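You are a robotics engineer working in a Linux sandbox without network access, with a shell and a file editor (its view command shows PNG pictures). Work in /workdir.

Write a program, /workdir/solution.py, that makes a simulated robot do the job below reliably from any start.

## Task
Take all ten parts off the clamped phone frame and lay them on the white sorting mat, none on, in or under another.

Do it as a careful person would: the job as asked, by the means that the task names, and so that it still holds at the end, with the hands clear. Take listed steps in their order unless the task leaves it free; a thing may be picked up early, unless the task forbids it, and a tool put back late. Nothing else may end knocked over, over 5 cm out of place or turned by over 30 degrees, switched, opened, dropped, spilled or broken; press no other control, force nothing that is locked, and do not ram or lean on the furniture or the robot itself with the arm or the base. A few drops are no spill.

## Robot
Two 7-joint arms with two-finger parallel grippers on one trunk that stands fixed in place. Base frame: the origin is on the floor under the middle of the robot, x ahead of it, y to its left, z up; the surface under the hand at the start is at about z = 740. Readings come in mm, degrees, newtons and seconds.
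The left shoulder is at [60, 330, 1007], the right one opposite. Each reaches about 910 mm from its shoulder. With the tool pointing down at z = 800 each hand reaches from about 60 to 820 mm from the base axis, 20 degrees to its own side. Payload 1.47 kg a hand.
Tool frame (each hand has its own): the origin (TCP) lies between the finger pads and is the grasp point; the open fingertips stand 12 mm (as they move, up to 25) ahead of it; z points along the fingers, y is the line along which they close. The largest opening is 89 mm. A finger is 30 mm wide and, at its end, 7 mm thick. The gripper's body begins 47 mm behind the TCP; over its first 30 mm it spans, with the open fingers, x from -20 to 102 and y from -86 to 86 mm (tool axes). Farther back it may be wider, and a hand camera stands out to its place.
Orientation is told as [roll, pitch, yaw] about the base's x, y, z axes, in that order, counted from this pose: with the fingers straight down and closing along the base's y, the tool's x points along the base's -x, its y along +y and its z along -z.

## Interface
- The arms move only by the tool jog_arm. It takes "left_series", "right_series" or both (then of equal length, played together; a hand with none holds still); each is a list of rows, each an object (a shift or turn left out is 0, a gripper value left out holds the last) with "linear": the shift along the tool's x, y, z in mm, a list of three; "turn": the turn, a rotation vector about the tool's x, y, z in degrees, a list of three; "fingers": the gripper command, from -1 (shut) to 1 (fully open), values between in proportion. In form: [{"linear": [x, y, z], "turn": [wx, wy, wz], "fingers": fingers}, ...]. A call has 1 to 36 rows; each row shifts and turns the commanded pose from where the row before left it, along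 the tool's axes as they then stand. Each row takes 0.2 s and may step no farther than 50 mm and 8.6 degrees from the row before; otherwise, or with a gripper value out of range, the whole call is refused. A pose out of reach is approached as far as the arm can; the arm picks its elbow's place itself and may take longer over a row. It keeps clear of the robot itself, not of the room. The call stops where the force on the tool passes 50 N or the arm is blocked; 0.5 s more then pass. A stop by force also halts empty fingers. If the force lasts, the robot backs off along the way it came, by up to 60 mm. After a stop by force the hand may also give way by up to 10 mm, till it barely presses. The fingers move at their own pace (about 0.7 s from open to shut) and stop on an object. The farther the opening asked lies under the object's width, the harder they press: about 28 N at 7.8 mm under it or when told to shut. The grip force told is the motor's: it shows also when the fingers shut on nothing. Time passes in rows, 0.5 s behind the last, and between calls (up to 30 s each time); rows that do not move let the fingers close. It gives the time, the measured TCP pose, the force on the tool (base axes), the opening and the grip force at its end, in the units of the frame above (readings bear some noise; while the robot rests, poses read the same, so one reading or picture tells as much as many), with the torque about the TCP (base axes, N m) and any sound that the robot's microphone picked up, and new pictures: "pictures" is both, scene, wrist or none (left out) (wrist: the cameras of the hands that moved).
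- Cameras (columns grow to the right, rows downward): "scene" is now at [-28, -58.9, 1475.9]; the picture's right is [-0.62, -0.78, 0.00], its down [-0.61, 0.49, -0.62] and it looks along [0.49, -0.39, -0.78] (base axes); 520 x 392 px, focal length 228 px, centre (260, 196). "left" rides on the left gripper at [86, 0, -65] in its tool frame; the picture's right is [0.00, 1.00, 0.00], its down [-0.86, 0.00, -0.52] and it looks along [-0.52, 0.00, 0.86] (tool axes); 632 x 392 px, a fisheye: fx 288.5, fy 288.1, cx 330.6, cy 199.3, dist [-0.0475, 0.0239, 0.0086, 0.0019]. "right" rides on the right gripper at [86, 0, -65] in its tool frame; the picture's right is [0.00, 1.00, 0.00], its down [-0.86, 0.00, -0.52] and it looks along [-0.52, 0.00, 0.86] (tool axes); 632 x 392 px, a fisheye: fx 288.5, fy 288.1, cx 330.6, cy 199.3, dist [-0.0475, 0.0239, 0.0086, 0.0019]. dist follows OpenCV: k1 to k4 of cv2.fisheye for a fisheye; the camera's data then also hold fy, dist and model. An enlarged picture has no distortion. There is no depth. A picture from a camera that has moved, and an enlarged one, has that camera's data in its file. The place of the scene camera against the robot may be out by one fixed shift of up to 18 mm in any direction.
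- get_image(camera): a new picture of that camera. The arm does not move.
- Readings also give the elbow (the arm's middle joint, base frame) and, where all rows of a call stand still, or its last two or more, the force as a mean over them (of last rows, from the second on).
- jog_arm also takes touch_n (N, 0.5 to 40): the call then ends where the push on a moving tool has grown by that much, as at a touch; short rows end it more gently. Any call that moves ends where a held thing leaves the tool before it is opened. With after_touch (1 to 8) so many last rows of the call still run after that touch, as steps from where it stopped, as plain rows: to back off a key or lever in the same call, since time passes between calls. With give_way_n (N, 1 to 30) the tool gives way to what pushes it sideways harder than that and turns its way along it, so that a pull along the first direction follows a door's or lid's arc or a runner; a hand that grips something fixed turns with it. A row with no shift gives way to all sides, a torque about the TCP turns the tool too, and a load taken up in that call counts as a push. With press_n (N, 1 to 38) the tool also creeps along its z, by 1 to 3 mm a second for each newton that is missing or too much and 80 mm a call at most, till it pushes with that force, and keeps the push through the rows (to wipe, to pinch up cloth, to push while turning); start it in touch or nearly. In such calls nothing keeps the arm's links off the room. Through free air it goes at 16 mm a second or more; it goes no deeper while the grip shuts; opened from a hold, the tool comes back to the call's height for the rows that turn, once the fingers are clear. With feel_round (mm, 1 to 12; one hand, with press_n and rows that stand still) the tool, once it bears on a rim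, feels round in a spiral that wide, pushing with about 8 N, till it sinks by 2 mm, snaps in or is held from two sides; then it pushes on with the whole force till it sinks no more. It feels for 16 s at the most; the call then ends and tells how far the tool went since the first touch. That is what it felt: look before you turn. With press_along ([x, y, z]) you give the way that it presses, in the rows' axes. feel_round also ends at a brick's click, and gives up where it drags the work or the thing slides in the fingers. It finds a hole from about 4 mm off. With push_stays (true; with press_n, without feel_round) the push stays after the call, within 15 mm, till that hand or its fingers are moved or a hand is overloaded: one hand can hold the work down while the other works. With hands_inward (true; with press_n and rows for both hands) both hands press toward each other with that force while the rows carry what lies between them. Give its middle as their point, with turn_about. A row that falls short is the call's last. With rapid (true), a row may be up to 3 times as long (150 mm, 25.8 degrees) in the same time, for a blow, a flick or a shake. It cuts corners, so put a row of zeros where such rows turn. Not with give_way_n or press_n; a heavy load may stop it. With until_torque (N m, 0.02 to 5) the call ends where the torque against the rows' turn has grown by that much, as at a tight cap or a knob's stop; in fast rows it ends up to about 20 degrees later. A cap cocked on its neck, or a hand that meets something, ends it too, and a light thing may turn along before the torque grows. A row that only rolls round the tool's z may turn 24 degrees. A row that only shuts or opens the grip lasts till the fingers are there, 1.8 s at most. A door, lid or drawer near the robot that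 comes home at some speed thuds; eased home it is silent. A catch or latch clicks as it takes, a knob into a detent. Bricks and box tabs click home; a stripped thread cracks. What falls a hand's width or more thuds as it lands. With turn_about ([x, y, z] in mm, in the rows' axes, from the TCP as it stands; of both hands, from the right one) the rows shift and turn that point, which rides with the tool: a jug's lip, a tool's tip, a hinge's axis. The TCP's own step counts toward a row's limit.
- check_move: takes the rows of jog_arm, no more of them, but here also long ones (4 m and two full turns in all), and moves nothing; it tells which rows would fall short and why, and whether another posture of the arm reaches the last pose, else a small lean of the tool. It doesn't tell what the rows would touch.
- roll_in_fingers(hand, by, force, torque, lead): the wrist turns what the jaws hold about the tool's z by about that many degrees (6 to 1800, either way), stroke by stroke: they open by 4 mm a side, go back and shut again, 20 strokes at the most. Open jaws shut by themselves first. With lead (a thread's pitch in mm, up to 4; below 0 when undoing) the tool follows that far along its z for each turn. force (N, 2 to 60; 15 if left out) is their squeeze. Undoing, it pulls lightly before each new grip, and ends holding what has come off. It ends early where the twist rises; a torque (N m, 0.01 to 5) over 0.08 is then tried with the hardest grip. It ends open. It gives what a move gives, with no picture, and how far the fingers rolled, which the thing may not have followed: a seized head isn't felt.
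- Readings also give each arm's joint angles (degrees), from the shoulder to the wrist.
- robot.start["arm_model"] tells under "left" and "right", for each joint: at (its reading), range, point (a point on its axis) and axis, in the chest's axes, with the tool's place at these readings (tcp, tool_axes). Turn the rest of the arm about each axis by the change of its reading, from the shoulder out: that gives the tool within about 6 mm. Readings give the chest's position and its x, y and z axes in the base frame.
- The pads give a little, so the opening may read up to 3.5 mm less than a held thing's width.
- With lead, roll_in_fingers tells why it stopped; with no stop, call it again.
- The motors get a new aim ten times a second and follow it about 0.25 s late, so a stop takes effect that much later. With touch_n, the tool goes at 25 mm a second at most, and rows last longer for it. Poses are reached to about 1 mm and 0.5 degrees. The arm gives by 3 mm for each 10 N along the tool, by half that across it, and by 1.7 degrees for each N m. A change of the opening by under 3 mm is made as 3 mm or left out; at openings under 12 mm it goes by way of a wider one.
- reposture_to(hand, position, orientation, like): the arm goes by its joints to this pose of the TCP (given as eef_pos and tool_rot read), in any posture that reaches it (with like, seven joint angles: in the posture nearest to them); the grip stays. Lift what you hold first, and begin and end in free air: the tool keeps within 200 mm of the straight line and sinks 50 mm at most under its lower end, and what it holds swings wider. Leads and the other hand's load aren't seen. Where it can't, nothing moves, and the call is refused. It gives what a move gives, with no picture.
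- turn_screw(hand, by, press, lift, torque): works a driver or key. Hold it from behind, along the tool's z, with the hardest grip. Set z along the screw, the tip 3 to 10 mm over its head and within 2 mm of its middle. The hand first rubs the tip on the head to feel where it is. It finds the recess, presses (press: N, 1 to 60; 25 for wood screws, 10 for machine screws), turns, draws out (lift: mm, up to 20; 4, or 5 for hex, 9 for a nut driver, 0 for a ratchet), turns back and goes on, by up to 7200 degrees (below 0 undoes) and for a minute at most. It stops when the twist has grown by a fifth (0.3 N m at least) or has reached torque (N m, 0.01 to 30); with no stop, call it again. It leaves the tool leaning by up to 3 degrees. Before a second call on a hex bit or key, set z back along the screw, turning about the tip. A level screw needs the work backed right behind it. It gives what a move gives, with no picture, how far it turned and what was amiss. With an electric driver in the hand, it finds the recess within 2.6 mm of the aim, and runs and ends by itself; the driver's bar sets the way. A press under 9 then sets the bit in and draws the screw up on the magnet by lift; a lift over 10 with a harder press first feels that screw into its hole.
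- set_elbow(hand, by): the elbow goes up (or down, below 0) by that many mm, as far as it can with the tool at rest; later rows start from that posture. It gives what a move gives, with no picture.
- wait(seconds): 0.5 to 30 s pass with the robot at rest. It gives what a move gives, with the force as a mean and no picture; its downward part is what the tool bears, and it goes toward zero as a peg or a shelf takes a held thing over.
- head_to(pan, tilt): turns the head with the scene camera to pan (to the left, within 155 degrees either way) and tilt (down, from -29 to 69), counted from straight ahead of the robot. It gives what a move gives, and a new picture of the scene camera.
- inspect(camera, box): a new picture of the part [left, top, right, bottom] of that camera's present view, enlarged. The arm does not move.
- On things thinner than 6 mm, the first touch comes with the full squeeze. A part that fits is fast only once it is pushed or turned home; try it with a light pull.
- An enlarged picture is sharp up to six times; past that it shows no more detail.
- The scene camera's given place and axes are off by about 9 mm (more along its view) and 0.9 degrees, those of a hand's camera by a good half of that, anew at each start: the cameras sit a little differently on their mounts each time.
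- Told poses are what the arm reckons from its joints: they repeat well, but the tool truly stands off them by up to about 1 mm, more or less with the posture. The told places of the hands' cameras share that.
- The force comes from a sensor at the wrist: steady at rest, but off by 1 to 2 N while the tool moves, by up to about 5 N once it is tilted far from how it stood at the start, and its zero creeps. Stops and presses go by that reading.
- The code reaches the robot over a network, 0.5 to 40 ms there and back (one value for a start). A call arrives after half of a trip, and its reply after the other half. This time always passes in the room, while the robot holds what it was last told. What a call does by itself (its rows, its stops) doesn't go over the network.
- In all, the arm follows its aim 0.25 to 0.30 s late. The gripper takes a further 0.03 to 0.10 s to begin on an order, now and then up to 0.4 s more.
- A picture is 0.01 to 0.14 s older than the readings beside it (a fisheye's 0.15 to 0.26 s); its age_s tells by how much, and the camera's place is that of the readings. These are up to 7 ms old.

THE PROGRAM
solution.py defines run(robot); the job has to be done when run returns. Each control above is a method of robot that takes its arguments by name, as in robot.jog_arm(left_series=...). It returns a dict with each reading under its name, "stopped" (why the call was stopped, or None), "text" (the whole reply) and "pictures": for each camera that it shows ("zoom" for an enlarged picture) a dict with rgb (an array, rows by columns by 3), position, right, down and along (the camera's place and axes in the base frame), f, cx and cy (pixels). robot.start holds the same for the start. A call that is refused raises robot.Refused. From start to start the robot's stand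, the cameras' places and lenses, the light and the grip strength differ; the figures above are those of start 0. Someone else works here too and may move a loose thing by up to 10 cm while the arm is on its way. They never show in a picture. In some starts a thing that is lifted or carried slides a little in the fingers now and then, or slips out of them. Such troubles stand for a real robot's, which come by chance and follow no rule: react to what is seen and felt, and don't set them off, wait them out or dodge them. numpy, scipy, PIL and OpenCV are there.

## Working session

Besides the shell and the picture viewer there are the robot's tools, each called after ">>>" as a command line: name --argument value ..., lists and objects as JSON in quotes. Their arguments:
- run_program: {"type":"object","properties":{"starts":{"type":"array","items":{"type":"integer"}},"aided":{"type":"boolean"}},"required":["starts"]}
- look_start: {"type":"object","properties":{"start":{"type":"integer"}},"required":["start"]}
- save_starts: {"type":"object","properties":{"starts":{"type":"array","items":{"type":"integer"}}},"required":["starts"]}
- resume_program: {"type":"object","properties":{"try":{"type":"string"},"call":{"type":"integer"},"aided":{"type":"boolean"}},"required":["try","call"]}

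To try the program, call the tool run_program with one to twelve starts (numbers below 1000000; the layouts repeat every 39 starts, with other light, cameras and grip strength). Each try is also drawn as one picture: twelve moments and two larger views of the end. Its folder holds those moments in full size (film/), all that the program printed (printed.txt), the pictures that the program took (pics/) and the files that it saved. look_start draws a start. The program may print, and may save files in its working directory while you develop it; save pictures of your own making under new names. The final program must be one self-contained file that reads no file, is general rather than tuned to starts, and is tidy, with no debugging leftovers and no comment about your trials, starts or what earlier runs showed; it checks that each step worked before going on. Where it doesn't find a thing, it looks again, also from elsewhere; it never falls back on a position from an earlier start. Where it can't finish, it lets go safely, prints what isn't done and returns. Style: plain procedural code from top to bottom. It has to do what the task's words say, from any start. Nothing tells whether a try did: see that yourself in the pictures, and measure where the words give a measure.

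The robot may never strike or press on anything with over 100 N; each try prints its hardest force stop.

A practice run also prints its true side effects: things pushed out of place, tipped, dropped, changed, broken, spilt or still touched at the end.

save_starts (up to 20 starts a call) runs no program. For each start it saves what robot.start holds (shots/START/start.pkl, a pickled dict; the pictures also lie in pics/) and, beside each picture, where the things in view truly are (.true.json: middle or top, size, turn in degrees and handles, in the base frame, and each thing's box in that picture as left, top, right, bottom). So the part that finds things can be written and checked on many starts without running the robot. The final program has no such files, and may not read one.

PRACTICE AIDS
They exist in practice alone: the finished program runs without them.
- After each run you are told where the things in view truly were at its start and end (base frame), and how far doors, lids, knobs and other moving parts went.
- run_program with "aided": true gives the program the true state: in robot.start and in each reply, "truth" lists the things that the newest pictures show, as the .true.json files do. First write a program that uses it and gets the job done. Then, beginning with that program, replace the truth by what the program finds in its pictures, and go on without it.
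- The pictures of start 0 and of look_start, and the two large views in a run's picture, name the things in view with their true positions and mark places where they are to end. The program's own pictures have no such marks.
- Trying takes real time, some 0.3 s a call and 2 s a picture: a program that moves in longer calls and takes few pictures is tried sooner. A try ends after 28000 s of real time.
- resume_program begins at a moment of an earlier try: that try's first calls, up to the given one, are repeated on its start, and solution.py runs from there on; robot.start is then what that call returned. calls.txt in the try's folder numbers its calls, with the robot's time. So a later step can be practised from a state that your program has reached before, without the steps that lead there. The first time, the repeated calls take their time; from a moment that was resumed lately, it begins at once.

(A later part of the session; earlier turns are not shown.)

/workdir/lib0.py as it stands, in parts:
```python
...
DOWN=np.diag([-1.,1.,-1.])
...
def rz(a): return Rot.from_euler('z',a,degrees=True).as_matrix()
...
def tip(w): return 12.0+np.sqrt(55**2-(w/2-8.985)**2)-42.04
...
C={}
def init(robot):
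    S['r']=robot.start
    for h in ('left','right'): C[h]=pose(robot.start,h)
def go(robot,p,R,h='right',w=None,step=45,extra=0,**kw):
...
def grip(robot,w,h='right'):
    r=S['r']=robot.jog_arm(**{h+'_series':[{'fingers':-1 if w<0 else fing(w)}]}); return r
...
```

>>> resume_program --try "008_start0" --call 49

```text
start 0: the program ran to its end; ended at 147 s after 61 calls; force stops 0; side effects: none; picture: runs/013_start0/film.png
truly, at the start (base frame, mm): white sorting mat top [414.0, -550.0, 740.0], turned 90.0 degrees; blue charging board middle [436.0, -188.0, 764.0], turned -90.0 degrees; vibration motor middle [402.0, -188.0, 764.0], turned -90.0 degrees; green main board middle [429.0, -286.0, 764.0], turned -90.0 degrees; earpiece middle [429.0, -317.0, 764.0], turned -90.0 degrees; small camera module middle [408.0, -317.0, 765.0], turned -90.0 degrees; large camera module middle [451.0, -317.0, 765.0], turned -90.0 degrees; black pouch battery middle [429.0, -233.0, 764.0], turned -90.0 degrees; orange ribbon connector middle [422.0, -239.0, 768.0], turned -90.0 degrees; loudspeaker module middle [445.0, -188.0, 768.0], turned -90.0 degrees; antenna cover middle [446.0, -286.0, 768.0], turned -90.0 degrees; clamped phone frame middle [429.0, -250.0, 755.0], turned -90.0 degrees; blue work board middle [424.0, -250.0, 743.0], turned -90.0 degrees
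truly, at the end (base frame, mm): white sorting mat top [414.0, -550.0, 740.0], turned 90.0 degrees; blue charging board middle [435.0, -188.0, 766.0], turned -83.0 degrees; vibration motor middle [401.0, -188.0, 764.0], turned -90.0 degrees; green main board middle [428.0, -286.0, 764.0], turned -90.0 degrees; earpiece middle [428.0, -317.0, 764.0], turned -90.0 degrees; small camera module middle [407.0, -317.0, 765.0], turned -90.0 degrees; large camera module middle [450.0, -317.0, 765.0], turned -90.0 degrees; black pouch battery middle [464.0, -480.0, 743.0], turned -90.0 degrees; orange ribbon connector middle [313.0, -504.0, 742.0], turned -90.0 degrees; antenna cover middle [374.0, -470.0, 742.0], turned -90.0 degrees; clamped phone frame middle [428.0, -250.0, 755.0], turned -90.0 degrees; blue work board middle [424.0, -250.0, 743.0], turned -90.0 degrees
0 4
  down pads u,z [(-74.34, 765.0), (-51.5, 763.32)] 22.9 0.0 [-0.3, -0.2, 1.6]
  shut pads u,z [(-61.79, 765.64), (-61.79, 765.64)] 0.0 22.1 [-0.7, -3.2, 6.0]
0 5.5
  down pads u,z [(-74.2, 765.71), (-50.3, 763.54)] 24.0 0.1 [-0.1, -0.2, 0.5]
  shut pads u,z [(-61.58, 765.59), (-61.58, 765.59)] 0.0 22.3 [-0.7, -2.9, 5.2]
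30 0
  down pads u,z [(-74.97, 764.3), (-50.97, 764.41)] 24.0 0.1 [0.1, -0.5, 0.4]
  shut pads u,z [(-70.08, 763.84), (-53.38, 763.94)] 16.7 27.5 [-1.1, -2.2, 5.2]
  pull pads u,z [(-70.42, 765.15), (-53.72, 765.22)] 16.7 28.0 [1.1, -1.5, 0.5]
45 0
  down pads u,z [(-74.45, 764.43), (-50.05, 764.37)] 24.4 0.1 [-0.1, -0.4, -0.1]
  shut pads u,z [(-71.62, 764.04), (-53.62, 764.02)] 18.0 28.0 [0.2, -0.4, 0.6]
  pull pads u,z [(-71.71, 764.84), (-53.71, 764.82)] 18.0 28.3 [0.2, -0.4, -0.5]
20 4
  down pads u,z [(-73.25, 763.73), (-51.7, 762.24)] 21.6 0.2 [-0.1, -0.3, 0.2]
  shut pads u,z [(-71.99, 763.33), (-53.54, 762.0)] 18.5 27.8 [0.0, -0.1, 2.5]
  pull pads u,z [(-71.55, 764.41), (-53.1, 763.11)] 18.5 27.8 [0.3, -0.2, -0.2]
30 4
  down pads u,z [(-75.19, 763.66), (-51.25, 761.99)] 24.0 0.3 [0.3, -0.5, 0.1]
  shut pads u,z [(-72.36, 763.0), (-53.9, 761.71)] 18.5 28.4 [0.4, -0.2, 2.5]
  pull pads u,z [(-72.26, 764.1), (-53.8, 762.81)] 18.5 28.2 [0.4, -0.4, -0.4]
45 4
  down pads u,z [(-74.88, 763.7), (-50.53, 762.04)] 24.4 0.1 [0.0, -0.4, 0.0]
  shut pads u,z [(-72.26, 763.16), (-53.81, 761.88)] 18.5 27.9 [0.1, 0.0, 2.2]
  pull pads u,z [(-72.19, 764.37), (-53.74, 763.07)] 18.5 28.2 [1.8, 1.4, -0.4]
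[-112.6, -3.7, 136.4, 153.0, -145.9, 22.2, 169.7]
```

```bash
cd /workdir; head -8 runs/013_start0/printed.txt
```

```text
0 4
  down pads u,z [(-74.34, 765.0), (-51.5, 763.32)] 22.9 0.0 [-0.3, -0.2, 1.6]
  shut pads u,z [(-61.79, 765.64), (-61.79, 765.64)] 0.0 22.1 [-0.7, -3.2, 6.0]
0 5.5
  down pads u,z [(-74.2, 765.71), (-50.3, 763.54)] 24.0 0.1 [-0.1, -0.2, 0.5]
  shut pads u,z [(-61.58, 765.59), (-61.58, 765.59)] 0.0 22.3 [-0.7, -2.9, 5.2]
30 0
  down pads u,z [(-74.97, 764.3), (-50.97, 764.41)] 24.0 0.1 [0.1, -0.5, 0.4]
```

```bash
cd /workdir; cat > body.py <<'E'
PLAN=[('loudspeaker module',(0,1),'u',17,767.2,(0,0)),
('orange ribbon connector',(-54,0),'v',11,766.3,(-100,-100)),
('antenna cover',(0,0),'v',26,766.3,(-80,-40)),
('black pouch battery',(0,0),'v',62,764,(-70,50))]
def run(robot):
    init(robot)
    T={}
    def note(r,tag):
        for t in r['truth']:
            c=np.array(t.get('centre',t.get('top'))+[t['yaw'],t.get('tilt',0)])
            if t['name'] in T and np.abs(c-T[t['name']]).max()>1.5: print('   CHANGE',tag,r['t'],t['name'],T[t['name']],'->',c)
            T[t['name']]=c
    note(robot.start,'start')
    go(robot,C['left'][0]+np.array([0,300,0]),DOWN,h='left')
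    go(robot,[T['clamped phone frame'][0],-330,900],rz(100)@DOWN)
    r=go(robot,[T['clamped phone frame'][0],-330,880],rz(180)@DOWN,pictures='wrist'); note(r,'first')
    for name,(u,v),ax,w,z,(mu,mv) in PLAN:
        R=rz(180 if ax=='u' else 90)@DOWN
        w0=w+6
        c=T[name]; r=go(robot,[c[0]+v,c[1]-u,815],R,w=w0,pictures='wrist'); note(r,'above')
        c=T[name]; W=lambda z: np.array([c[0]+v,c[1]-u,z])
        go(robot,W(815),R)
        r=go(robot,W(z+4+tip(w0)),R,extra=2)
        r=go(robot,W(z-2+tip(w0)),R,step=1,touch_n=2)
        r=grip(robot,-1)
        p=C['right'][0]; fz=[]
        for i in range(5):
            r=go(robot,C['right'][0]+[0,0,1.2],R); fz.append(r['right_force'][2])
        print(name,r['right_width'],r['right_grip_force'],fz,r['stopped'])
        r=go(robot,p+[0,0,20],R,step=5,pictures='wrist'); note(r,'lift'); a=T[name][:3]-r['right_eef_pos']
        m=T['white sorting mat']
        q=np.array([m[0]+mv,m[1]-mu,p[2]+20])
        r=go(robot,q,R,step=30,pictures='wrist'); note(r,'carry')
        print('   carried',r['right_width'],r['stopped'],np.round(T[name][:3]-r['right_eef_pos']-a,1))
        q[2]=740+tip(w)+8
        r=go(robot,q,R)
        r=go(robot,q-[0,0,10],R,step=1,touch_n=2)
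        grip(robot,w+8)
        r=go(robot,C['right'][0]+[0,0,45],R,step=15,pictures='wrist'); note(r,'set')
    r=go(robot,[T['clamped phone frame'][0],-400,950],rz(180)@DOWN,w=89,pictures='wrist'); note(r,'end')
E
cat lib0.py body.py > solution.py
```

```text
(no output)
```

>>> run_program --starts '[5,8,10,15,18,20]' --aided true

```text
start 5: the program ran to its end; ended at 94 s after 68 calls; force stops 0; side effects: none; picture: runs/014_start5/film.png
truly, at the start (base frame, mm): white sorting mat top [464.0, -600.0, 740.0], turned 90.0 degrees; blue charging board middle [486.0, -238.0, 764.0], turned -90.0 degrees; vibration motor middle [452.0, -238.0, 764.0], turned -90.0 degrees; green main board middle [479.0, -336.0, 764.0], turned -90.0 degrees; earpiece middle [479.0, -367.0, 764.0], turned -90.0 degrees; small camera module middle [458.0, -367.0, 765.0], turned -90.0 degrees; large camera module middle [501.0, -367.0, 765.0], turned -90.0 degrees; black pouch battery middle [479.0, -283.0, 764.0], turned -90.0 degrees; orange ribbon connector middle [472.0, -289.0, 768.0], turned -90.0 degrees; loudspeaker module middle [495.0, -238.0, 768.0], turned -90.0 degrees; antenna cover middle [496.0, -336.0, 768.0], turned -90.0 degrees; clamped phone frame middle [479.0, -300.0, 755.0], turned -90.0 degrees; blue work board middle [474.0, -300.0, 743.0], turned -90.0 degrees
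truly, at the end (base frame, mm): white sorting mat top [464.0, -600.0, 740.0], turned 90.0 degrees; blue charging board middle [485.0, -238.0, 764.0], turned -90.0 degrees; vibration motor middle [451.0, -238.0, 764.0], turned -90.0 degrees; green main board middle [478.0, -336.0, 764.0], turned -90.0 degrees; earpiece middle [478.0, -367.0, 764.0], turned -90.0 degrees; small camera module middle [457.0, -367.0, 765.0], turned -90.0 degrees; large camera module middle [500.0, -367.0, 765.0], turned -90.0 degrees; black pouch battery middle [514.0, -530.0, 743.0], turned -90.0 degrees; orange ribbon connector middle [364.0, -554.0, 742.0], turned -90.0 degrees; loudspeaker module middle [463.0, -600.0, 742.0], turned -90.0 degrees; antenna cover middle [424.0, -520.0, 742.0], turned -90.0 degrees; clamped phone frame middle [478.0, -300.0, 755.0], turned -90.0 degrees; blue work board middle [474.0, -300.0, 743.0], turned -90.0 degrees
loudspeaker module 16.7 27.4 [-2.9, -6.5, 0.1, 0.1, 0.0] None
   CHANGE lift 20.2 loudspeaker module [ 495. -238.  768.  -90.    0.] -> [ 494. -238.  788.  -90.    0.]
   CHANGE carry 23.4 loudspeaker module [ 494. -238.  788.  -90.    0.] -> [ 463. -600.  787.  -90.    0.]
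   carried 16.7 None [ 0.1 -0.4 -0.1]
   CHANGE set 29.5 loudspeaker module [ 463. -600.  787.  -90.    0.] -> [ 463. -600.  742.  -90.    0.]
orange ribbon connector 10.8 27.9 [-1.9, -0.1, 0.0, -0.2, -0.2] None
   CHANGE lift 42.2 orange ribbon connector [ 472. -289.  768.  -90.    0.] -> [ 472. -288.  788.  -90.    1.]
   CHANGE carry 45.0 orange ribbon connector [ 472. -288.  788.  -90.    1.] -> [ 364. -555.  789.  -90.    1.]
   carried 10.8 None [-0.2 -1.2  1.3]
   CHANGE set 50.2 orange ribbon connector [ 364. -555.  789.  -90.    1.] -> [ 364. -554.  742.  -90.    0.]
antenna cover 26.0 27.9 [0.0, -5.4, -6.6, -10.4, -0.3] None
   CHANGE lift 64.4 antenna cover [ 496. -336.  768.  -90.    0.] -> [ 496. -335.  787.  -90.    0.]
   CHANGE carry 66.3 antenna cover [ 496. -335.  787.  -90.    0.] -> [ 424. -520.  787.  -90.    0.]
   carried 26.0 None [ 0.  -0.5 -0.1]
   CHANGE set 71.7 antenna cover [ 424. -520.  787.  -90.    0.] -> [ 424. -520.  742.  -90.    0.]
black pouch battery 62.0 27.7 [2.7, -2.4, 0.8, -0.6, -0.6] None
   CHANGE lift 83.2 black pouch battery [ 478. -283.  764.  -90.    0.] -> [ 478. -283.  783.  -90.    0.]
   CHANGE carry 85.6 black pouch battery [ 478. -283.  783.  -90.    0.] -> [ 513. -530.  783.  -90.    0.]
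   carried 62.0 None [-0.6 -0.1  0.3]
   CHANGE set 90.6 black pouch battery [ 513. -530.  783.  -90.    0.] -> [ 514. -530.  743.  -90.    0.]

start 8: the program ran to its end; ended at 92 s after 68 calls; force stops 0; side effects: none; picture: runs/014_start8/film.png
truly, at the start (base frame, mm): white sorting mat top [514.0, -550.0, 740.0], turned 90.0 degrees; blue charging board middle [536.0, -188.0, 764.0], turned -90.0 degrees; vibration motor middle [502.0, -188.0, 764.0], turned -90.0 degrees; green main board middle [529.0, -286.0, 764.0], turned -90.0 degrees; earpiece middle [529.0, -317.0, 764.0], turned -90.0 degrees; small camera module middle [508.0, -317.0, 765.0], turned -90.0 degrees; large camera module middle [551.0, -317.0, 765.0], turned -90.0 degrees; black pouch battery middle [529.0, -233.0, 764.0], turned -90.0 degrees; orange ribbon connector middle [522.0, -239.0, 768.0], turned -90.0 degrees; loudspeaker module middle [545.0, -188.0, 768.0], turned -90.0 degrees; antenna cover middle [546.0, -286.0, 768.0], turned -90.0 degrees; clamped phone frame middle [529.0, -250.0, 755.0], turned -90.0 degrees; blue work board middle [524.0, -250.0, 743.0], turned -90.0 degrees
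truly, at the end (base frame, mm): white sorting mat top [514.0, -550.0, 740.0], turned 90.0 degrees; blue charging board middle [536.0, -188.0, 764.0], turned -90.0 degrees; vibration motor middle [502.0, -188.0, 764.0], turned -90.0 degrees; green main board middle [529.0, -286.0, 764.0], turned -90.0 degrees; earpiece middle [529.0, -317.0, 764.0], turned -90.0 degrees; small camera module middle [508.0, -317.0, 765.0], turned -90.0 degrees; large camera module middle [551.0, -317.0, 765.0], turned -90.0 degrees; black pouch battery middle [564.0, -480.0, 743.0], turned -90.0 degrees; orange ribbon connector middle [414.0, -504.0, 742.0], turned -90.0 degrees; loudspeaker module middle [513.0, -550.0, 742.0], turned -90.0 degrees; antenna cover middle [474.0, -470.0, 742.0], turned -90.0 degrees; clamped phone frame middle [529.0, -250.0, 755.0], turned -90.0 degrees; blue work board middle [524.0, -250.0, 743.0], turned -90.0 degrees
loudspeaker module 16.7 28.0 [-2.7, -4.6, -8.4, -10.3, 0.2] None
   CHANGE lift 19.6 loudspeaker module [ 545. -188.  768.  -90.    0.] -> [ 544. -188.  788.  -90.    0.]
   CHANGE carry 22.8 loudspeaker module [ 544. -188.  788.  -90.    0.] -> [ 513. -549.  788.  -90.    0.]
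   carried 16.7 None [0. 0. 0.]
   CHANGE set 29.0 loudspeaker module [ 513. -549.  788.  -90.    0.] -> [ 513. -550.  742.  -90.    0.]
orange ribbon connector 10.8 28.1 [-2.2, -0.3, -0.2, -0.3, 0.0] None
   CHANGE lift 41.9 orange ribbon connector [ 522. -239.  768.  -90.    0.] -> [ 522. -239.  788.  -90.    1.]
   CHANGE carry 44.5 orange ribbon connector [ 522. -239.  788.  -90.    1.] -> [ 414. -505.  788.  -90.    1.]
   carried 10.8 None [ 0.5 -0.4 -0.3]
   CHANGE set 49.9 orange ribbon connector [ 414. -505.  788.  -90.    1.] -> [ 414. -504.  742.  -90.    0.]
antenna cover 26.0 28.1 [-2.2, -0.3, -0.1, -0.1, -0.3] None
   CHANGE lift 62.6 antenna cover [ 546. -286.  768.  -90.    0.] -> [ 546. -286.  788.  -90.    0.]
   CHANGE carry 64.6 antenna cover [ 546. -286.  788.  -90.    0.] -> [ 474. -470.  788.  -90.    0.]
   carried 26.0 None [-0.3  0.2  0. ]
   CHANGE set 70.0 antenna cover [ 474. -470.  788.  -90.    0.] -> [ 474. -470.  742.  -90.    0.]
black pouch battery 62.0 27.8 [0.1, -2.7, -5.6, -0.7, -0.6] None
   CHANGE lift 81.8 black pouch battery [ 529. -233.  764.  -90.    0.] -> [ 529. -233.  783.  -90.    0.]
   CHANGE carry 84.2 black pouch battery [ 529. -233.  783.  -90.    0.] -> [ 565. -480.  783.  -90.    0.]
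   carried 62.0 None [ 0.  -0.1 -0.9]
   CHANGE set 89.4 black pouch battery [ 565. -480.  783.  -90.    0.] -> [ 564. -480.  743.  -90.    0.]

start 10: the program ran to its end; ended at 92 s after 68 calls; force stops 0; side effects: none; picture: runs/014_start10/film.png
truly, at the start (base frame, mm): white sorting mat top [414.0, -550.0, 740.0], turned 90.0 degrees; blue charging board middle [436.0, -188.0, 764.0], turned -90.0 degrees; vibration motor middle [402.0, -188.0, 764.0], turned -90.0 degrees; green main board middle [429.0, -286.0, 764.0], turned -90.0 degrees; earpiece middle [429.0, -317.0, 764.0], turned -90.0 degrees; small camera module middle [408.0, -317.0, 765.0], turned -90.0 degrees; large camera module middle [451.0, -317.0, 765.0], turned -90.0 degrees; black pouch battery middle [429.0, -233.0, 764.0], turned -90.0 degrees; orange ribbon connector middle [422.0, -239.0, 768.0], turned -90.0 degrees; loudspeaker module middle [445.0, -188.0, 768.0], turned -90.0 degrees; antenna cover middle [446.0, -286.0, 768.0], turned -90.0 degrees; clamped phone frame middle [429.0, -250.0, 755.0], turned -90.0 degrees; blue work board middle [424.0, -250.0, 743.0], turned -90.0 degrees
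truly, at the end (base frame, mm): white sorting mat top [414.0, -550.0, 740.0], turned 90.0 degrees; blue charging board middle [436.0, -188.0, 764.0], turned -90.0 degrees; vibration motor middle [402.0, -188.0, 764.0], turned -90.0 degrees; green main board middle [429.0, -286.0, 764.0], turned -90.0 degrees; earpiece middle [429.0, -317.0, 764.0], turned -90.0 degrees; small camera module middle [408.0, -317.0, 765.0], turned -90.0 degrees; large camera module middle [451.0, -317.0, 765.0], turned -90.0 degrees; black pouch battery middle [464.0, -480.0, 743.0], turned -90.0 degrees; orange ribbon connector middle [314.0, -504.0, 742.0], turned -90.0 degrees; loudspeaker module middle [412.0, -551.0, 742.0], turned -90.0 degrees; antenna cover middle [374.0, -470.0, 742.0], turned -90.0 degrees; clamped phone frame middle [429.0, -250.0, 755.0], turned -90.0 degrees; blue work board middle [424.0, -250.0, 743.0], turned -90.0 degrees
loudspeaker module 16.7 27.9 [-2.9, -6.4, 0.1, 0.2, 0.1] None
   CHANGE lift 18.8 loudspeaker module [ 445. -188.  768.  -90.    0.] -> [ 445. -189.  788.  -90.    0.]
   CHANGE carry 21.9 loudspeaker module [ 445. -189.  788.  -90.    0.] -> [ 412. -551.  788.  -90.    0.]
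   carried 16.7 None [-0.6 -0.3  0.3]
   CHANGE set 27.4 loudspeaker module [ 412. -551.  788.  -90.    0.] -> [ 412. -551.  742.  -90.    0.]
orange ribbon connector 11.2 27.4 [-2.0, 0.0, 0.1, 0.1, 0.2] None
   CHANGE lift 40.1 orange ribbon connector [ 422. -239.  768.  -90.    0.] -> [ 422. -239.  788.  -90.    1.]
   CHANGE carry 42.8 orange ribbon connector [ 422. -239.  788.  -90.    1.] -> [ 314. -504.  789.  -90.    1.]
   carried 10.8 None [0.3 0.5 0.2]
   CHANGE set 48.1 orange ribbon connector [ 314. -504.  789.  -90.    1.] -> [ 314. -504.  742.  -90.    0.]
antenna cover 25.9 27.6 [0.0, -0.1, 0.2, -0.2, -0.2] None
   CHANGE lift 61.0 antenna cover [ 446. -286.  768.  -90.    0.] -> [ 446. -286.  788.  -90.    0.]
   CHANGE carry 62.9 antenna cover [ 446. -286.  788.  -90.    0.] -> [ 373. -470.  787.  -90.    0.]
   carried 25.9 None [-0.4 -0.1 -0.8]
   CHANGE set 68.4 antenna cover [ 373. -470.  787.  -90.    0.] -> [ 374. -470.  742.  -90.    0.]
black pouch battery 61.9 27.6 [0.2, -2.8, -6.2, -8.7, -0.6] None
   CHANGE lift 81.7 black pouch battery [ 429. -233.  764.  -90.    0.] -> [ 429. -233.  784.  -90.    0.]
   CHANGE carry 84.0 black pouch battery [ 429. -233.  784.  -90.    0.] -> [ 464. -481.  782.  -90.    0.]
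   carried 61.9 None [ 0.4 -0.6 -0.7]
   CHANGE set 89.0 black pouch battery [ 464. -481.  782.  -90.    0.] -> [ 464. -480.  743.  -90.    0.]

start 15: the program ran to its end; ended at 89 s after 68 calls; force stops 0; side effects: none; picture: runs/014_start15/film.png
truly, at the start (base frame, mm): white sorting mat top [464.0, -600.0, 740.0], turned 90.0 degrees; blue charging board middle [486.0, -238.0, 764.0], turned -90.0 degrees; vibration motor middle [452.0, -238.0, 764.0], turned -90.0 degrees; green main board middle [479.0, -336.0, 764.0], turned -90.0 degrees; earpiece middle [479.0, -367.0, 764.0], turned -90.0 degrees; small camera module middle [458.0, -367.0, 765.0], turned -90.0 degrees; large camera module middle [501.0, -367.0, 765.0], turned -90.0 degrees; black pouch battery middle [479.0, -283.0, 764.0], turned -90.0 degrees; orange ribbon connector middle [472.0, -289.0, 768.0], turned -90.0 degrees; loudspeaker module middle [495.0, -238.0, 768.0], turned -90.0 degrees; antenna cover middle [496.0, -336.0, 768.0], turned -90.0 degrees; clamped phone frame middle [479.0, -300.0, 755.0], turned -90.0 degrees; blue work board middle [474.0, -300.0, 743.0], turned -90.0 degrees
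truly, at the end (base frame, mm): white sorting mat top [464.0, -600.0, 740.0], turned 90.0 degrees; blue charging board middle [486.0, -238.0, 764.0], turned -90.0 degrees; vibration motor middle [452.0, -238.0, 764.0], turned -90.0 degrees; green main board middle [479.0, -336.0, 764.0], turned -90.0 degrees; earpiece middle [479.0, -367.0, 764.0], turned -90.0 degrees; small camera module middle [458.0, -367.0, 765.0], turned -90.0 degrees; large camera module middle [501.0, -367.0, 765.0], turned -90.0 degrees; black pouch battery middle [514.0, -530.0, 743.0], turned -90.0 degrees; orange ribbon connector middle [364.0, -554.0, 742.0], turned -90.0 degrees; loudspeaker module middle [463.0, -600.0, 742.0], turned -90.0 degrees; antenna cover middle [424.0, -519.0, 742.0], turned -90.0 degrees; clamped phone frame middle [479.0, -300.0, 755.0], turned -90.0 degrees; blue work board middle [474.0, -300.0, 743.0], turned -90.0 degrees
loudspeaker module 16.6 27.8 [-3.2, -6.1, -0.2, 0.0, 0.1] None
   CHANGE lift 19.0 loudspeaker module [ 495. -238.  768.  -90.    0.] -> [ 495. -238.  788.  -90.    0.]
   CHANGE carry 22.3 loudspeaker module [ 495. -238.  788.  -90.    0.] -> [ 463. -600.  788.  -90.    1.]
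   carried 16.6 None [0.1 0.3 0.1]
   CHANGE set 27.7 loudspeaker module [ 463. -600.  788.  -90.    1.] -> [ 463. -600.  742.  -90.    0.]
orange ribbon connector 10.7 27.8 [-2.1, -0.1, -0.1, 0.1, 0.0] None
   CHANGE lift 40.2 orange ribbon connector [ 472. -289.  768.  -90.    0.] -> [ 472. -289.  788.  -90.    1.]
   CHANGE carry 42.7 orange ribbon connector [ 472. -289.  788.  -90.    1.] -> [ 364. -555.  788.  -90.    1.]
   carried 10.7 None [ 0.3  0.1 -0.4]
   CHANGE set 48.2 orange ribbon connector [ 364. -555.  788.  -90.    1.] -> [ 364. -554.  742.  -90.    0.]
antenna cover 25.9 27.7 [0.3, -0.1, 0.1, 0.0, 0.0] None
   CHANGE lift 59.5 antenna cover [ 496. -336.  768.  -90.    0.] -> [ 496. -336.  788.  -90.    0.]
   CHANGE carry 61.5 antenna cover [ 496. -336.  788.  -90.    0.] -> [ 424. -520.  788.  -90.    0.]
   carried 25.9 None [ 0.1  0.2 -0.2]
   CHANGE set 66.7 antenna cover [ 424. -520.  788.  -90.    0.] -> [ 424. -519.  742.  -90.    0.]
black pouch battery 62.2 27.8 [0.3, -2.2, -5.6, -8.1, -0.1] None
   CHANGE lift 78.3 black pouch battery [ 479. -283.  764.  -90.    0.] -> [ 480. -283.  783.  -90.    0.]
   CHANGE carry 80.6 black pouch battery [ 480. -283.  783.  -90.    0.] -> [ 514. -530.  782.  -90.    0.]
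   carried 62.2 None [0.1 0.2 0.1]
   CHANGE set 85.7 black pouch battery [ 514. -530.  782.  -90.    0.] -> [ 514. -530.  743.  -90.    0.]

start 18: the program ran to its end; ended at 92 s after 68 calls; force stops 0; side effects: none; picture: runs/014_start18/film.png
truly, at the start (base frame, mm): white sorting mat top [514.0, -550.0, 740.0], turned 90.0 degrees; blue charging board middle [536.0, -188.0, 764.0], turned -90.0 degrees; green main board middle [529.0, -286.0, 764.0], turned -90.0 degrees; earpiece middle [529.0, -317.0, 764.0], turned -90.0 degrees; small camera module middle [508.0, -317.0, 765.0], turned -90.0 degrees; large camera module middle [551.0, -317.0, 765.0], turned -90.0 degrees; black pouch battery middle [529.0, -233.0, 764.0], turned -90.0 degrees; orange ribbon connector middle [522.0, -239.0, 768.0], turned -90.0 degrees; loudspeaker module middle [545.0, -188.0, 768.0], turned -90.0 degrees; antenna cover middle [546.0, -286.0, 768.0], turned -90.0 degrees; clamped phone frame middle [529.0, -250.0, 755.0], turned -90.0 degrees; blue work board middle [524.0, -250.0, 743.0], turned -90.0 degrees
truly, at the end (base frame, mm): white sorting mat top [514.0, -550.0, 740.0], turned 90.0 degrees; blue charging board middle [536.0, -188.0, 764.0], turned -90.0 degrees; vibration motor middle [502.0, -188.0, 764.0], turned -90.0 degrees; green main board middle [529.0, -286.0, 764.0], turned -90.0 degrees; earpiece middle [529.0, -317.0, 764.0], turned -90.0 degrees; small camera module middle [508.0, -317.0, 765.0], turned -90.0 degrees; large camera module middle [551.0, -317.0, 765.0], turned -90.0 degrees; black pouch battery middle [566.0, -480.0, 743.0], turned -90.0 degrees; orange ribbon connector middle [415.0,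 -505.0, 742.0], turned -90.0 degrees; loudspeaker module middle [514.0, -550.0, 742.0], turned -90.0 degrees; antenna cover middle [476.0, -470.0, 742.0], turned -90.0 degrees; clamped phone frame middle [529.0, -250.0, 755.0], turned -90.0 degrees; blue work board middle [524.0, -250.0, 743.0], turned -90.0 degrees
loudspeaker module 16.8 27.8 [-1.8, -5.3, -8.8, 0.0, -0.1] None
   CHANGE lift 20.2 loudspeaker module [ 545. -188.  768.  -90.    0.] -> [ 545. -187.  788.  -90.    0.]
   CHANGE carry 23.5 loudspeaker module [ 545. -187.  788.  -90.    0.] -> [ 514. -551.  789.  -90.    0.]
   carried 16.8 None [ 0.6 -1.   0.6]
   CHANGE set 29.2 loudspeaker module [ 514. -551.  789.  -90.    0.] -> [ 514. -550.  742.  -90.    0.]
orange ribbon connector 11.3 27.9 [-1.6, -4.6, -0.1, 0.1, 0.1] None
   CHANGE lift 42.2 orange ribbon connector [ 522. -239.  768.  -90.    0.] -> [ 523. -239.  788.  -90.    1.]
   CHANGE carry 44.8 orange ribbon connector [ 523. -239.  788.  -90.    1.] -> [ 414. -505.  789.  -91.    1.]
   carried 11.3 None [-1.  -1.   0.6]
   CHANGE set 50.7 orange ribbon connector [ 414. -505.  789.  -91.    1.] -> [ 415. -505.  742.  -90.    0.]
antenna cover 26.1 27.5 [1.9, -1.1, 0.2, 0.0, 0.2] None
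   CHANGE lift 61.7 antenna cover [ 546. -286.  768.  -90.    0.] -> [ 547. -285.  786.  -90.    0.]
   CHANGE carry 63.7 antenna cover [ 547. -285.  786.  -90.    0.] -> [ 475. -470.  787.  -90.    0.]
   carried 26.1 None [ 0.1 -1.3  0.6]
   CHANGE set 69.2 antenna cover [ 475. -470.  787.  -90.    0.] -> [ 476. -470.  742.  -90.    0.]
black pouch battery 62.0 27.7 [-0.4, -0.9, -0.2, -0.4, -0.6] None
   CHANGE lift 81.4 black pouch battery [ 529. -233.  764.  -90.    0.] -> [ 530. -234.  783.  -90.    0.]
   CHANGE carry 83.8 black pouch battery [ 530. -234.  783.  -90.    0.] -> [ 566. -481.  783.  -90.    0.]
   carried 62.0 None [ 0.6 -0.1  0.4]
   CHANGE set 89.1 black pouch battery [ 566. -481.  783.  -90.    0.] -> [ 566. -480.  743.  -90.    0.]

start 20: the program ran to its end; ended at 98 s after 68 calls; force stops 0; side effects: none; picture: runs/014_start20/film.png
truly, at the start (base frame, mm): white sorting mat top [414.0, -550.0, 740.0], turned 90.0 degrees; blue charging board middle [436.0, -188.0, 764.0], turned -90.0 degrees; vibration motor middle [402.0, -188.0, 764.0], turned -90.0 degrees; green main board middle [429.0, -286.0, 764.0], turned -90.0 degrees; earpiece middle [429.0, -317.0, 764.0], turned -90.0 degrees; small camera module middle [408.0, -317.0, 765.0], turned -90.0 degrees; large camera module middle [451.0, -317.0, 765.0], turned -90.0 degrees; black pouch battery middle [429.0, -233.0, 764.0], turned -90.0 degrees; orange ribbon connector middle [422.0, -239.0, 768.0], turned -90.0 degrees; loudspeaker module middle [445.0, -188.0, 768.0], turned -90.0 degrees; antenna cover middle [446.0, -286.0, 768.0], turned -90.0 degrees; clamped phone frame middle [429.0, -250.0, 755.0], turned -90.0 degrees; blue work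 board middle [424.0, -250.0, 743.0], turned -90.0 degrees
truly, at the end (base frame, mm): white sorting mat top [414.0, -550.0, 740.0], turned 90.0 degrees; blue charging board middle [436.0, -188.0, 764.0], turned -90.0 degrees; vibration motor middle [402.0, -188.0, 764.0], turned -90.0 degrees; green main board middle [429.0, -286.0, 764.0], turned -90.0 degrees; earpiece middle [429.0, -317.0, 764.0], turned -90.0 degrees; small camera module middle [408.0, -317.0, 765.0], turned -90.0 degrees; large camera module middle [451.0, -317.0, 765.0], turned -90.0 degrees; black pouch battery middle [447.0, -357.0, 759.0], turned -88.0 degrees; orange ribbon connector middle [385.0, -315.0, 756.0], turned -87.0 degrees; loudspeaker module middle [414.0, -550.0, 742.0], turned -90.0 degrees; antenna cover middle [375.0, -470.0, 742.0], turned -90.0 degrees; clamped phone frame middle [429.0, -250.0, 755.0], turned -90.0 degrees; blue work board middle [424.0, -250.0, 743.0], turned -90.0 degrees
loudspeaker module 16.8 27.6 [-4.7, -4.7, 0.1, -0.1, -0.3] None
   CHANGE lift 20.9 loudspeaker module [ 445. -188.  768.  -90.    0.] -> [ 445. -187.  788.  -90.    0.]
   CHANGE carry 24.2 loudspeaker module [ 445. -187.  788.  -90.    0.] -> [ 412. -551.  788.  -90.    0.]
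   carried 16.8 None [-0.4 -1.   0.6]
   CHANGE set 30.0 loudspeaker module [ 412. -551.  788.  -90.    0.] -> [ 414. -550.  742.  -90.    0.]
orange ribbon connector 11.2 27.9 [-1.5, -5.1, -0.2, -0.6, -0.5] None
   CHANGE lift 43.5 orange ribbon connector [ 422. -239.  768.  -90.    0.] -> [ 423. -238.  787.  -90.    1.]
   CHANGE carry 45.2 orange ribbon connector [ 423. -238.  787.  -90.    1.] -> [ 385. -315.  756.  -87.    1.]
   carried 0.0 stopped in row 5 (right hand): the held thing left the tool; the commanded pose is now the measured one [ 13.6  49.5 -31.5]
antenna cover 26.0 27.6 [-0.2, -4.0, -7.2, -12.0, -0.1] None
   CHANGE lift 66.7 antenna cover [ 446. -286.  768.  -90.    0.] -> [ 446. -285.  787.  -90.    0.]
   CHANGE carry 68.7 antenna cover [ 446. -285.  787.  -90.    0.] -> [ 374. -470.  787.  -90.    0.]
   carried 26.0 None [ 0.5 -0.3  0.1]
   CHANGE set 74.3 antenna cover [ 374. -470.  787.  -90.    0.] -> [ 375. -470.  742.  -90.    0.]
black pouch battery 62.0 27.8 [0.2, -2.3, -0.8, -0.5, -0.5] None
   CHANGE lift 88.0 black pouch battery [ 429. -233.  764.  -90.    0.] -> [ 430. -233.  783.  -90.    0.]
   CHANGE carry 89.8 black pouch battery [ 430. -233.  783.  -90.    0.] -> [ 447. -357.  759.  -88.   23.]
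   carried 0.0 stopped in row 7 (right hand): the held thing left the tool; the commanded pose is now the measured one [ -7.8  50.5 -24.4]
```

```bash
cd /workdir; for d in runs/01[4-9]*; do echo == $d; grep -v -E "CHANGE (lift|carry|set) .*(loudspeaker module|ribbon connector|antenna cover|battery)" $d/printed.txt | cut -c1-200; done
```

```text
== runs/014_start10
loudspeaker module 16.7 27.9 [-2.9, -6.4, 0.1, 0.2, 0.1] None
   carried 16.7 None [-0.6 -0.3  0.3]
orange ribbon connector 11.2 27.4 [-2.0, 0.0, 0.1, 0.1, 0.2] None
   carried 10.8 None [0.3 0.5 0.2]
antenna cover 25.9 27.6 [0.0, -0.1, 0.2, -0.2, -0.2] None
   carried 25.9 None [-0.4 -0.1 -0.8]
black pouch battery 61.9 27.6 [0.2, -2.8, -6.2, -8.7, -0.6] None
   carried 61.9 None [ 0.4 -0.6 -0.7]
== runs/014_start15
loudspeaker module 16.6 27.8 [-3.2, -6.1, -0.2, 0.0, 0.1] None
   carried 16.6 None [0.1 0.3 0.1]
orange ribbon connector 10.7 27.8 [-2.1, -0.1, -0.1, 0.1, 0.0] None
   carried 10.7 None [ 0.3  0.1 -0.4]
antenna cover 25.9 27.7 [0.3, -0.1, 0.1, 0.0, 0.0] None
   carried 25.9 None [ 0.1  0.2 -0.2]
black pouch battery 62.2 27.8 [0.3, -2.2, -5.6, -8.1, -0.1] None
   carried 62.2 None [0.1 0.2 0.1]
== runs/014_start18
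loudspeaker module 16.8 27.8 [-1.8, -5.3, -8.8, 0.0, -0.1] None
   carried 16.8 None [ 0.6 -1.   0.6]
orange ribbon connector 11.3 27.9 [-1.6, -4.6, -0.1, 0.1, 0.1] None
   carried 11.3 None [-1.  -1.   0.6]
antenna cover 26.1 27.5 [1.9, -1.1, 0.2, 0.0, 0.2] None
   carried 26.1 None [ 0.1 -1.3  0.6]
black pouch battery 62.0 27.7 [-0.4, -0.9, -0.2, -0.4, -0.6] None
   carried 62.0 None [ 0.6 -0.1  0.4]
== runs/014_start20
loudspeaker module 16.8 27.6 [-4.7, -4.7, 0.1, -0.1, -0.3] None
   carried 16.8 None [-0.4 -1.   0.6]
orange ribbon connector 11.2 27.9 [-1.5, -5.1, -0.2, -0.6, -0.5] None
   carried 0.0 stopped in row 5 (right hand): the held thing left the tool; the commanded pose is now the measured one [ 13.6  49.5 -31.5]
antenna cover 26.0 27.6 [-0.2, -4.0, -7.2, -12.0, -0.1] None
   carried 26.0 None [ 0.5 -0.3  0.1]
black pouch battery 62.0 27.8 [0.2, -2.3, -0.8, -0.5, -0.5] None
   carried 0.0 stopped in row 7 (right hand): the held thing left the tool; the commanded pose is now the measured one [ -7.8  50.5 -24.4]
== runs/014_start5
loudspeaker module 16.7 27.4 [-2.9, -6.5, 0.1, 0.1, 0.0] None
   carried 16.7 None [ 0.1 -0.4 -0.1]
orange ribbon connector 10.8 27.9 [-1.9, -0.1, 0.0, -0.2, -0.2] None
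   carried 10.8 None [-0.2 -1.2  1.3]
antenna cover 26.0 27.9 [0.0, -5.4, -6.6, -10.4, -0.3] None
   carried 26.0 None [ 0.  -0.5 -0.1]
black pouch battery 62.0 27.7 [2.7, -2.4, 0.8, -0.6, -0.6] None
   carried 62.0 None [-0.6 -0.1  0.3]
== runs/014_start8
loudspeaker module 16.7 28.0 [-2.7, -4.6, -8.4, -10.3, 0.2] None
   carried 16.7 None [0. 0. 0.]
orange ribbon connector 10.8 28.1 [-2.2, -0.3, -0.2, -0.3, 0.0] None
   carried 10.8 None [ 0.5 -0.4 -0.3]
antenna cover 26.0 28.1 [-2.2, -0.3, -0.1, -0.1, -0.3] None
   carried 26.0 None [-0.3  0.2  0. ]
black pouch battery 62.0 27.8 [0.1, -2.7, -5.6, -0.7, -0.6] None
   carried 62.0 None [ 0.  -0.1 -0.9]
```

```bash
mkdir -p /workdir/src /workdir/dev; cd /workdir
cat > src/a_geometry.py <<'E'
"""Take the ten parts off the clamped phone frame and lay them apart on the white mat."""
import cv2
import numpy as np
from scipy.spatial.transform import Rotation

TABLE_Z = 740.0
UP = np.array([0.0, 0.0, 1.0])
TOOL_DOWN = np.diag([-1.0, 1.0, -1.0])
FULL_OPENING = 88.9


# ---------------------------------------------------------------- poses

def turn(vector):
    """Rotation matrices from rotation vectors in degrees."""
    return Rotation.from_rotvec(np.asarray(vector, float), degrees=True).as_matrix()


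def turn_vector(matrix):
    return Rotation.from_matrix(matrix).as_rotvec(degrees=True)


def spin(angle):
    return turn([0.0, 0.0, angle])


def unit(vector):
    return vector / np.maximum(np.linalg.norm(vector, axis=-1, keepdims=True), 1e-9)


def make_pose(axes, origin):
    pose = np.eye(4)
    pose[:3, :3] = axes
    pose[:3, 3] = origin
    return pose


def shifted(pose, shift):
    return make_pose(pose[:3, :3], pose[:3, 3] + shift)


def to_world(pose, points):
    return np.asarray(points, float) @ pose[:3, :3].T + pose[:3, 3]


def to_local(pose, points):
    return (np.asarray(points, float) - pose[:3, 3]) @ pose[:3, :3]


def heading(vector):
    return np.degrees(np.arctan2(vector[1], vector[0]))


def wrap(angle):
    return (angle + 180.0) % 360.0 - 180.0
E
cat > src/c_motion.py <<'E'


# ---------------------------------------------------------------- moving the arm

def read_tool(reading, hand="right"):
    axes = Rotation.from_euler("xyz", reading[hand + "_tool_rot"], degrees=True).as_matrix()
    return make_pose(axes @ TOOL_DOWN, reading[hand + "_eef_pos"])


def tip_length(opening):
    """How far the fingertips stand ahead of the TCP; they swing on 55 mm links."""
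    return np.sqrt(55.0 ** 2 - (opening / 2 - 9.0) ** 2) - 29.7


def finger_command(opening):
    return -1.0 if opening <= 0 else float(min((opening + 0.3) / (FULL_OPENING / 2) - 1, 1.0))


def tool_axes(yaw, lean):
    """Tool axes from a yaw and a lean, which is a level rotation vector."""
    return turn(lean) @ spin(yaw) @ TOOL_DOWN


def yaw_and_lean(axes):
    pointing = axes[:, 2]
    lean = unit(np.cross(-UP, pointing)) * np.degrees(np.arccos(np.clip(-pointing[2], -1, 1)))
    return heading((turn(-lean) @ axes @ TOOL_DOWN)[:, 0]), lean


def outward(job, point):
    """The level direction from the right shoulder to a point."""
    return unit((np.asarray(point, float) - job["shoulder"]) * [1, 1, 0])


def arm_strain(job, axes, origins):
    """0 where the right arm holds these tool poses at ease, rising to 1 at its limits."""
    pointing = axes[:, 2]
    hub = np.atleast_2d(origins) - 247.0 * pointing - job["shoulder"]
    offset = unit(hub - np.outer(hub @ pointing, pointing))
    wrist = hub - 76.0 * offset
    span = np.linalg.norm(wrist, axis=1)
    along = unit(wrist)
    rise = unit(UP - along[:, 2:] * along)
    near = np.clip((span ** 2 + 297.7 ** 2 - 351.2 ** 2) / (2 * span), -297.7, 297.7)
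    elbow = along * near[:, None] + rise * np.sqrt(297.7 ** 2 - near ** 2)[:, None]
    forearm = unit(wrist - elbow)
    bend = np.degrees(np.arctan2(np.sum(forearm * offset, axis=1), forearm @ pointing)) + 12.7
    sideways = np.cross(pointing, offset)
    roll = np.degrees(np.arctan2(sideways @ axes[:, 1], offset @ axes[:, 0]))
    return np.maximum.reduce([(span - 615.0) / 26.0, (230.0 - span) / 60.0, (35.0 - bend) / 22.0,
                              (np.abs(roll) - 115.0) / 25.0, np.zeros(len(span))])


def note_reply(job, reply):
    job["reading"] = reply
    job["tool"] = read_tool(reply)
    job["opening"] = reply["right_width"]


def path_to(job, goal, step):
    """Poses from the commanded one to the goal, turning the way that the wrist has room for."""
    start = job["command"]
    yaw, lean = yaw_and_lean(start[:3, :3])
    goal_yaw, goal_lean = yaw_and_lean(goal[:3, :3])
    swing = wrap(heading(outward(job, goal[:3, 3])) - heading(outward(job, start[:3, 3])))
    wrist = job["reading"]["right_joint angles"][6] + swing
    change = wrap(goal_yaw - yaw)
    if abs(change) > 25:
        change = min((change - 360, change, change + 360), key=lambda c: abs(wrist - c))
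    shift = goal[:3, 3] - start[:3, 3]
    count = int(max(np.linalg.norm(shift) / step, np.hypot(change, np.linalg.norm(goal_lean - lean)) / 7.0)) + 1
    return [make_pose(tool_axes(yaw + change * s, lean + (goal_lean - lean) * s), start[:3, 3] + shift * s)
            for s in np.arange(1, count + 1) / count]


def follow(job, path, opening=None, rest=0, **options):
    """Jog the right hand through the poses; tells why it stopped early, or None."""
    path = path + [path[-1]] * rest
    for first in range(0, len(path), 36):
        poses, rows = [job["command"]], []
        for goal in path[first:first + 36]:
            linear = np.round(to_local(poses[-1], goal[:3, 3]), 1)
            angles = np.round(turn_vector(poses[-1][:3, :3].T @ goal[:3, :3]), 1)
            rows.append({"linear": linear.tolist(), "turn": angles.tolist()})
            poses.append(poses[-1] @ make_pose(turn(angles), linear))
        if opening is not None:
            rows[0]["fingers"] = finger_command(opening)
        reply = job["robot"].jog_arm(right_series=rows, **options)
        note_reply(job, reply)
        stopped = reply["stopped"] or ("out of reach" if "out of reach" in reply["text"] else None)
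        miss = job["tool"][:3, 3] - poses[-1][:3, 3]
        twist = turn_vector(job["tool"][:3, :3] @ poses[-1][:3, :3].T)
        if stopped or np.linalg.norm(miss) > 6 or np.linalg.norm(twist) > 3:
            job["command"] = job["tool"]
        elif np.linalg.norm(reply["right_force"]) > 2:
            job["command"] = poses[-1]
        else:
            job["command"] = make_pose(turn(0.3 * twist) @ poses[-1][:3, :3], poses[-1][:3, 3] + 0.3 * miss)
        if stopped:
            return stopped
    return None


def move(job, goal, step=40.0, **options):
    return follow(job, path_to(job, goal, step), **options)


def set_opening(job, opening):
    note_reply(job, job["robot"].jog_arm(right_series=[{"fingers": finger_command(opening)}]))
E
cat > dev/collect.py <<'E'


import pickle
def fish(p,X):
    d=X-p['position']; c=np.array([d@p['right'],d@p['down'],d@p['along']])
    r=np.hypot(c[0],c[1]); th=np.arctan2(r,c[2]); k=p['dist']
    td=th*(1+k[0]*th**2+k[1]*th**4+k[2]*th**6+k[3]*th**8)
    return np.array([p['cx']+p['f']*td*c[0]/r,p['cy']+p['fy']*td*c[1]/r])
def run(robot):
    job={'robot':robot,'shoulder':np.array([60,-330,1007.])}
    note_reply(job,robot.start); job['command']=job['tool']
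    T={t['name']:t for t in robot.start['truth']}
    f=T['clamped phone frame']; c=np.array([*f['centre'][:2],765.])
    if robot.start['left_eef_pos'][1]<200: robot.jog_arm(left_series=[{'linear':[0,40,0]}]*8)
    out=[]
    def snap(box):
        r=robot.inspect(camera='right',box=box)
        out.append({'pic':r['pictures']['zoom'],'tool':read_tool(r),'w':r['right_width'],'q':r['right_joint angles']})
    rad=heading(outward(job,c))
    move(job,shifted(job['command'],[0,0,30]))
    for lean in (0,8,16,24):
        L=np.cross(outward(job,c),UP)*lean
        A=tool_axes(rad+180,L)
        if arm_strain(job,A,c-A[:,2]*110)[0]<0.5: break
    for yaw,h,off in [(70,100,0),(125,100,0),(180,100,0),(235,100,0),(290,100,0),(270,60,30),(180,60,30),(90,60,30),(180,130,50)]:
        A=tool_axes(rad+yaw,L)
        s=move(job,make_pose(A,c-A[:,2]*h-A[:,0]*off),opening=70,rest=2)
        print(yaw,s,job['reading']['right_joint angles'],arm_strain(job,A,job['tool'][:3,3]).round(2))
        snap([140,5,520,385])
    for w in (70,40,15):
        move(job,make_pose(A,c+[0,0,130]+outward(job,c)@spin(90)*250*1-outward(job,c)*60),opening=w,rest=5)
        snap([180,90,480,390])
    pickle.dump({'views':out,'truth':T,'start':{k:v for k,v in robot.start.items()}},open('out.pkl','wb'))
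E
cat src/a_geometry.py src/c_motion.py dev/collect.py > solution.py
```

```text
(no output)
```

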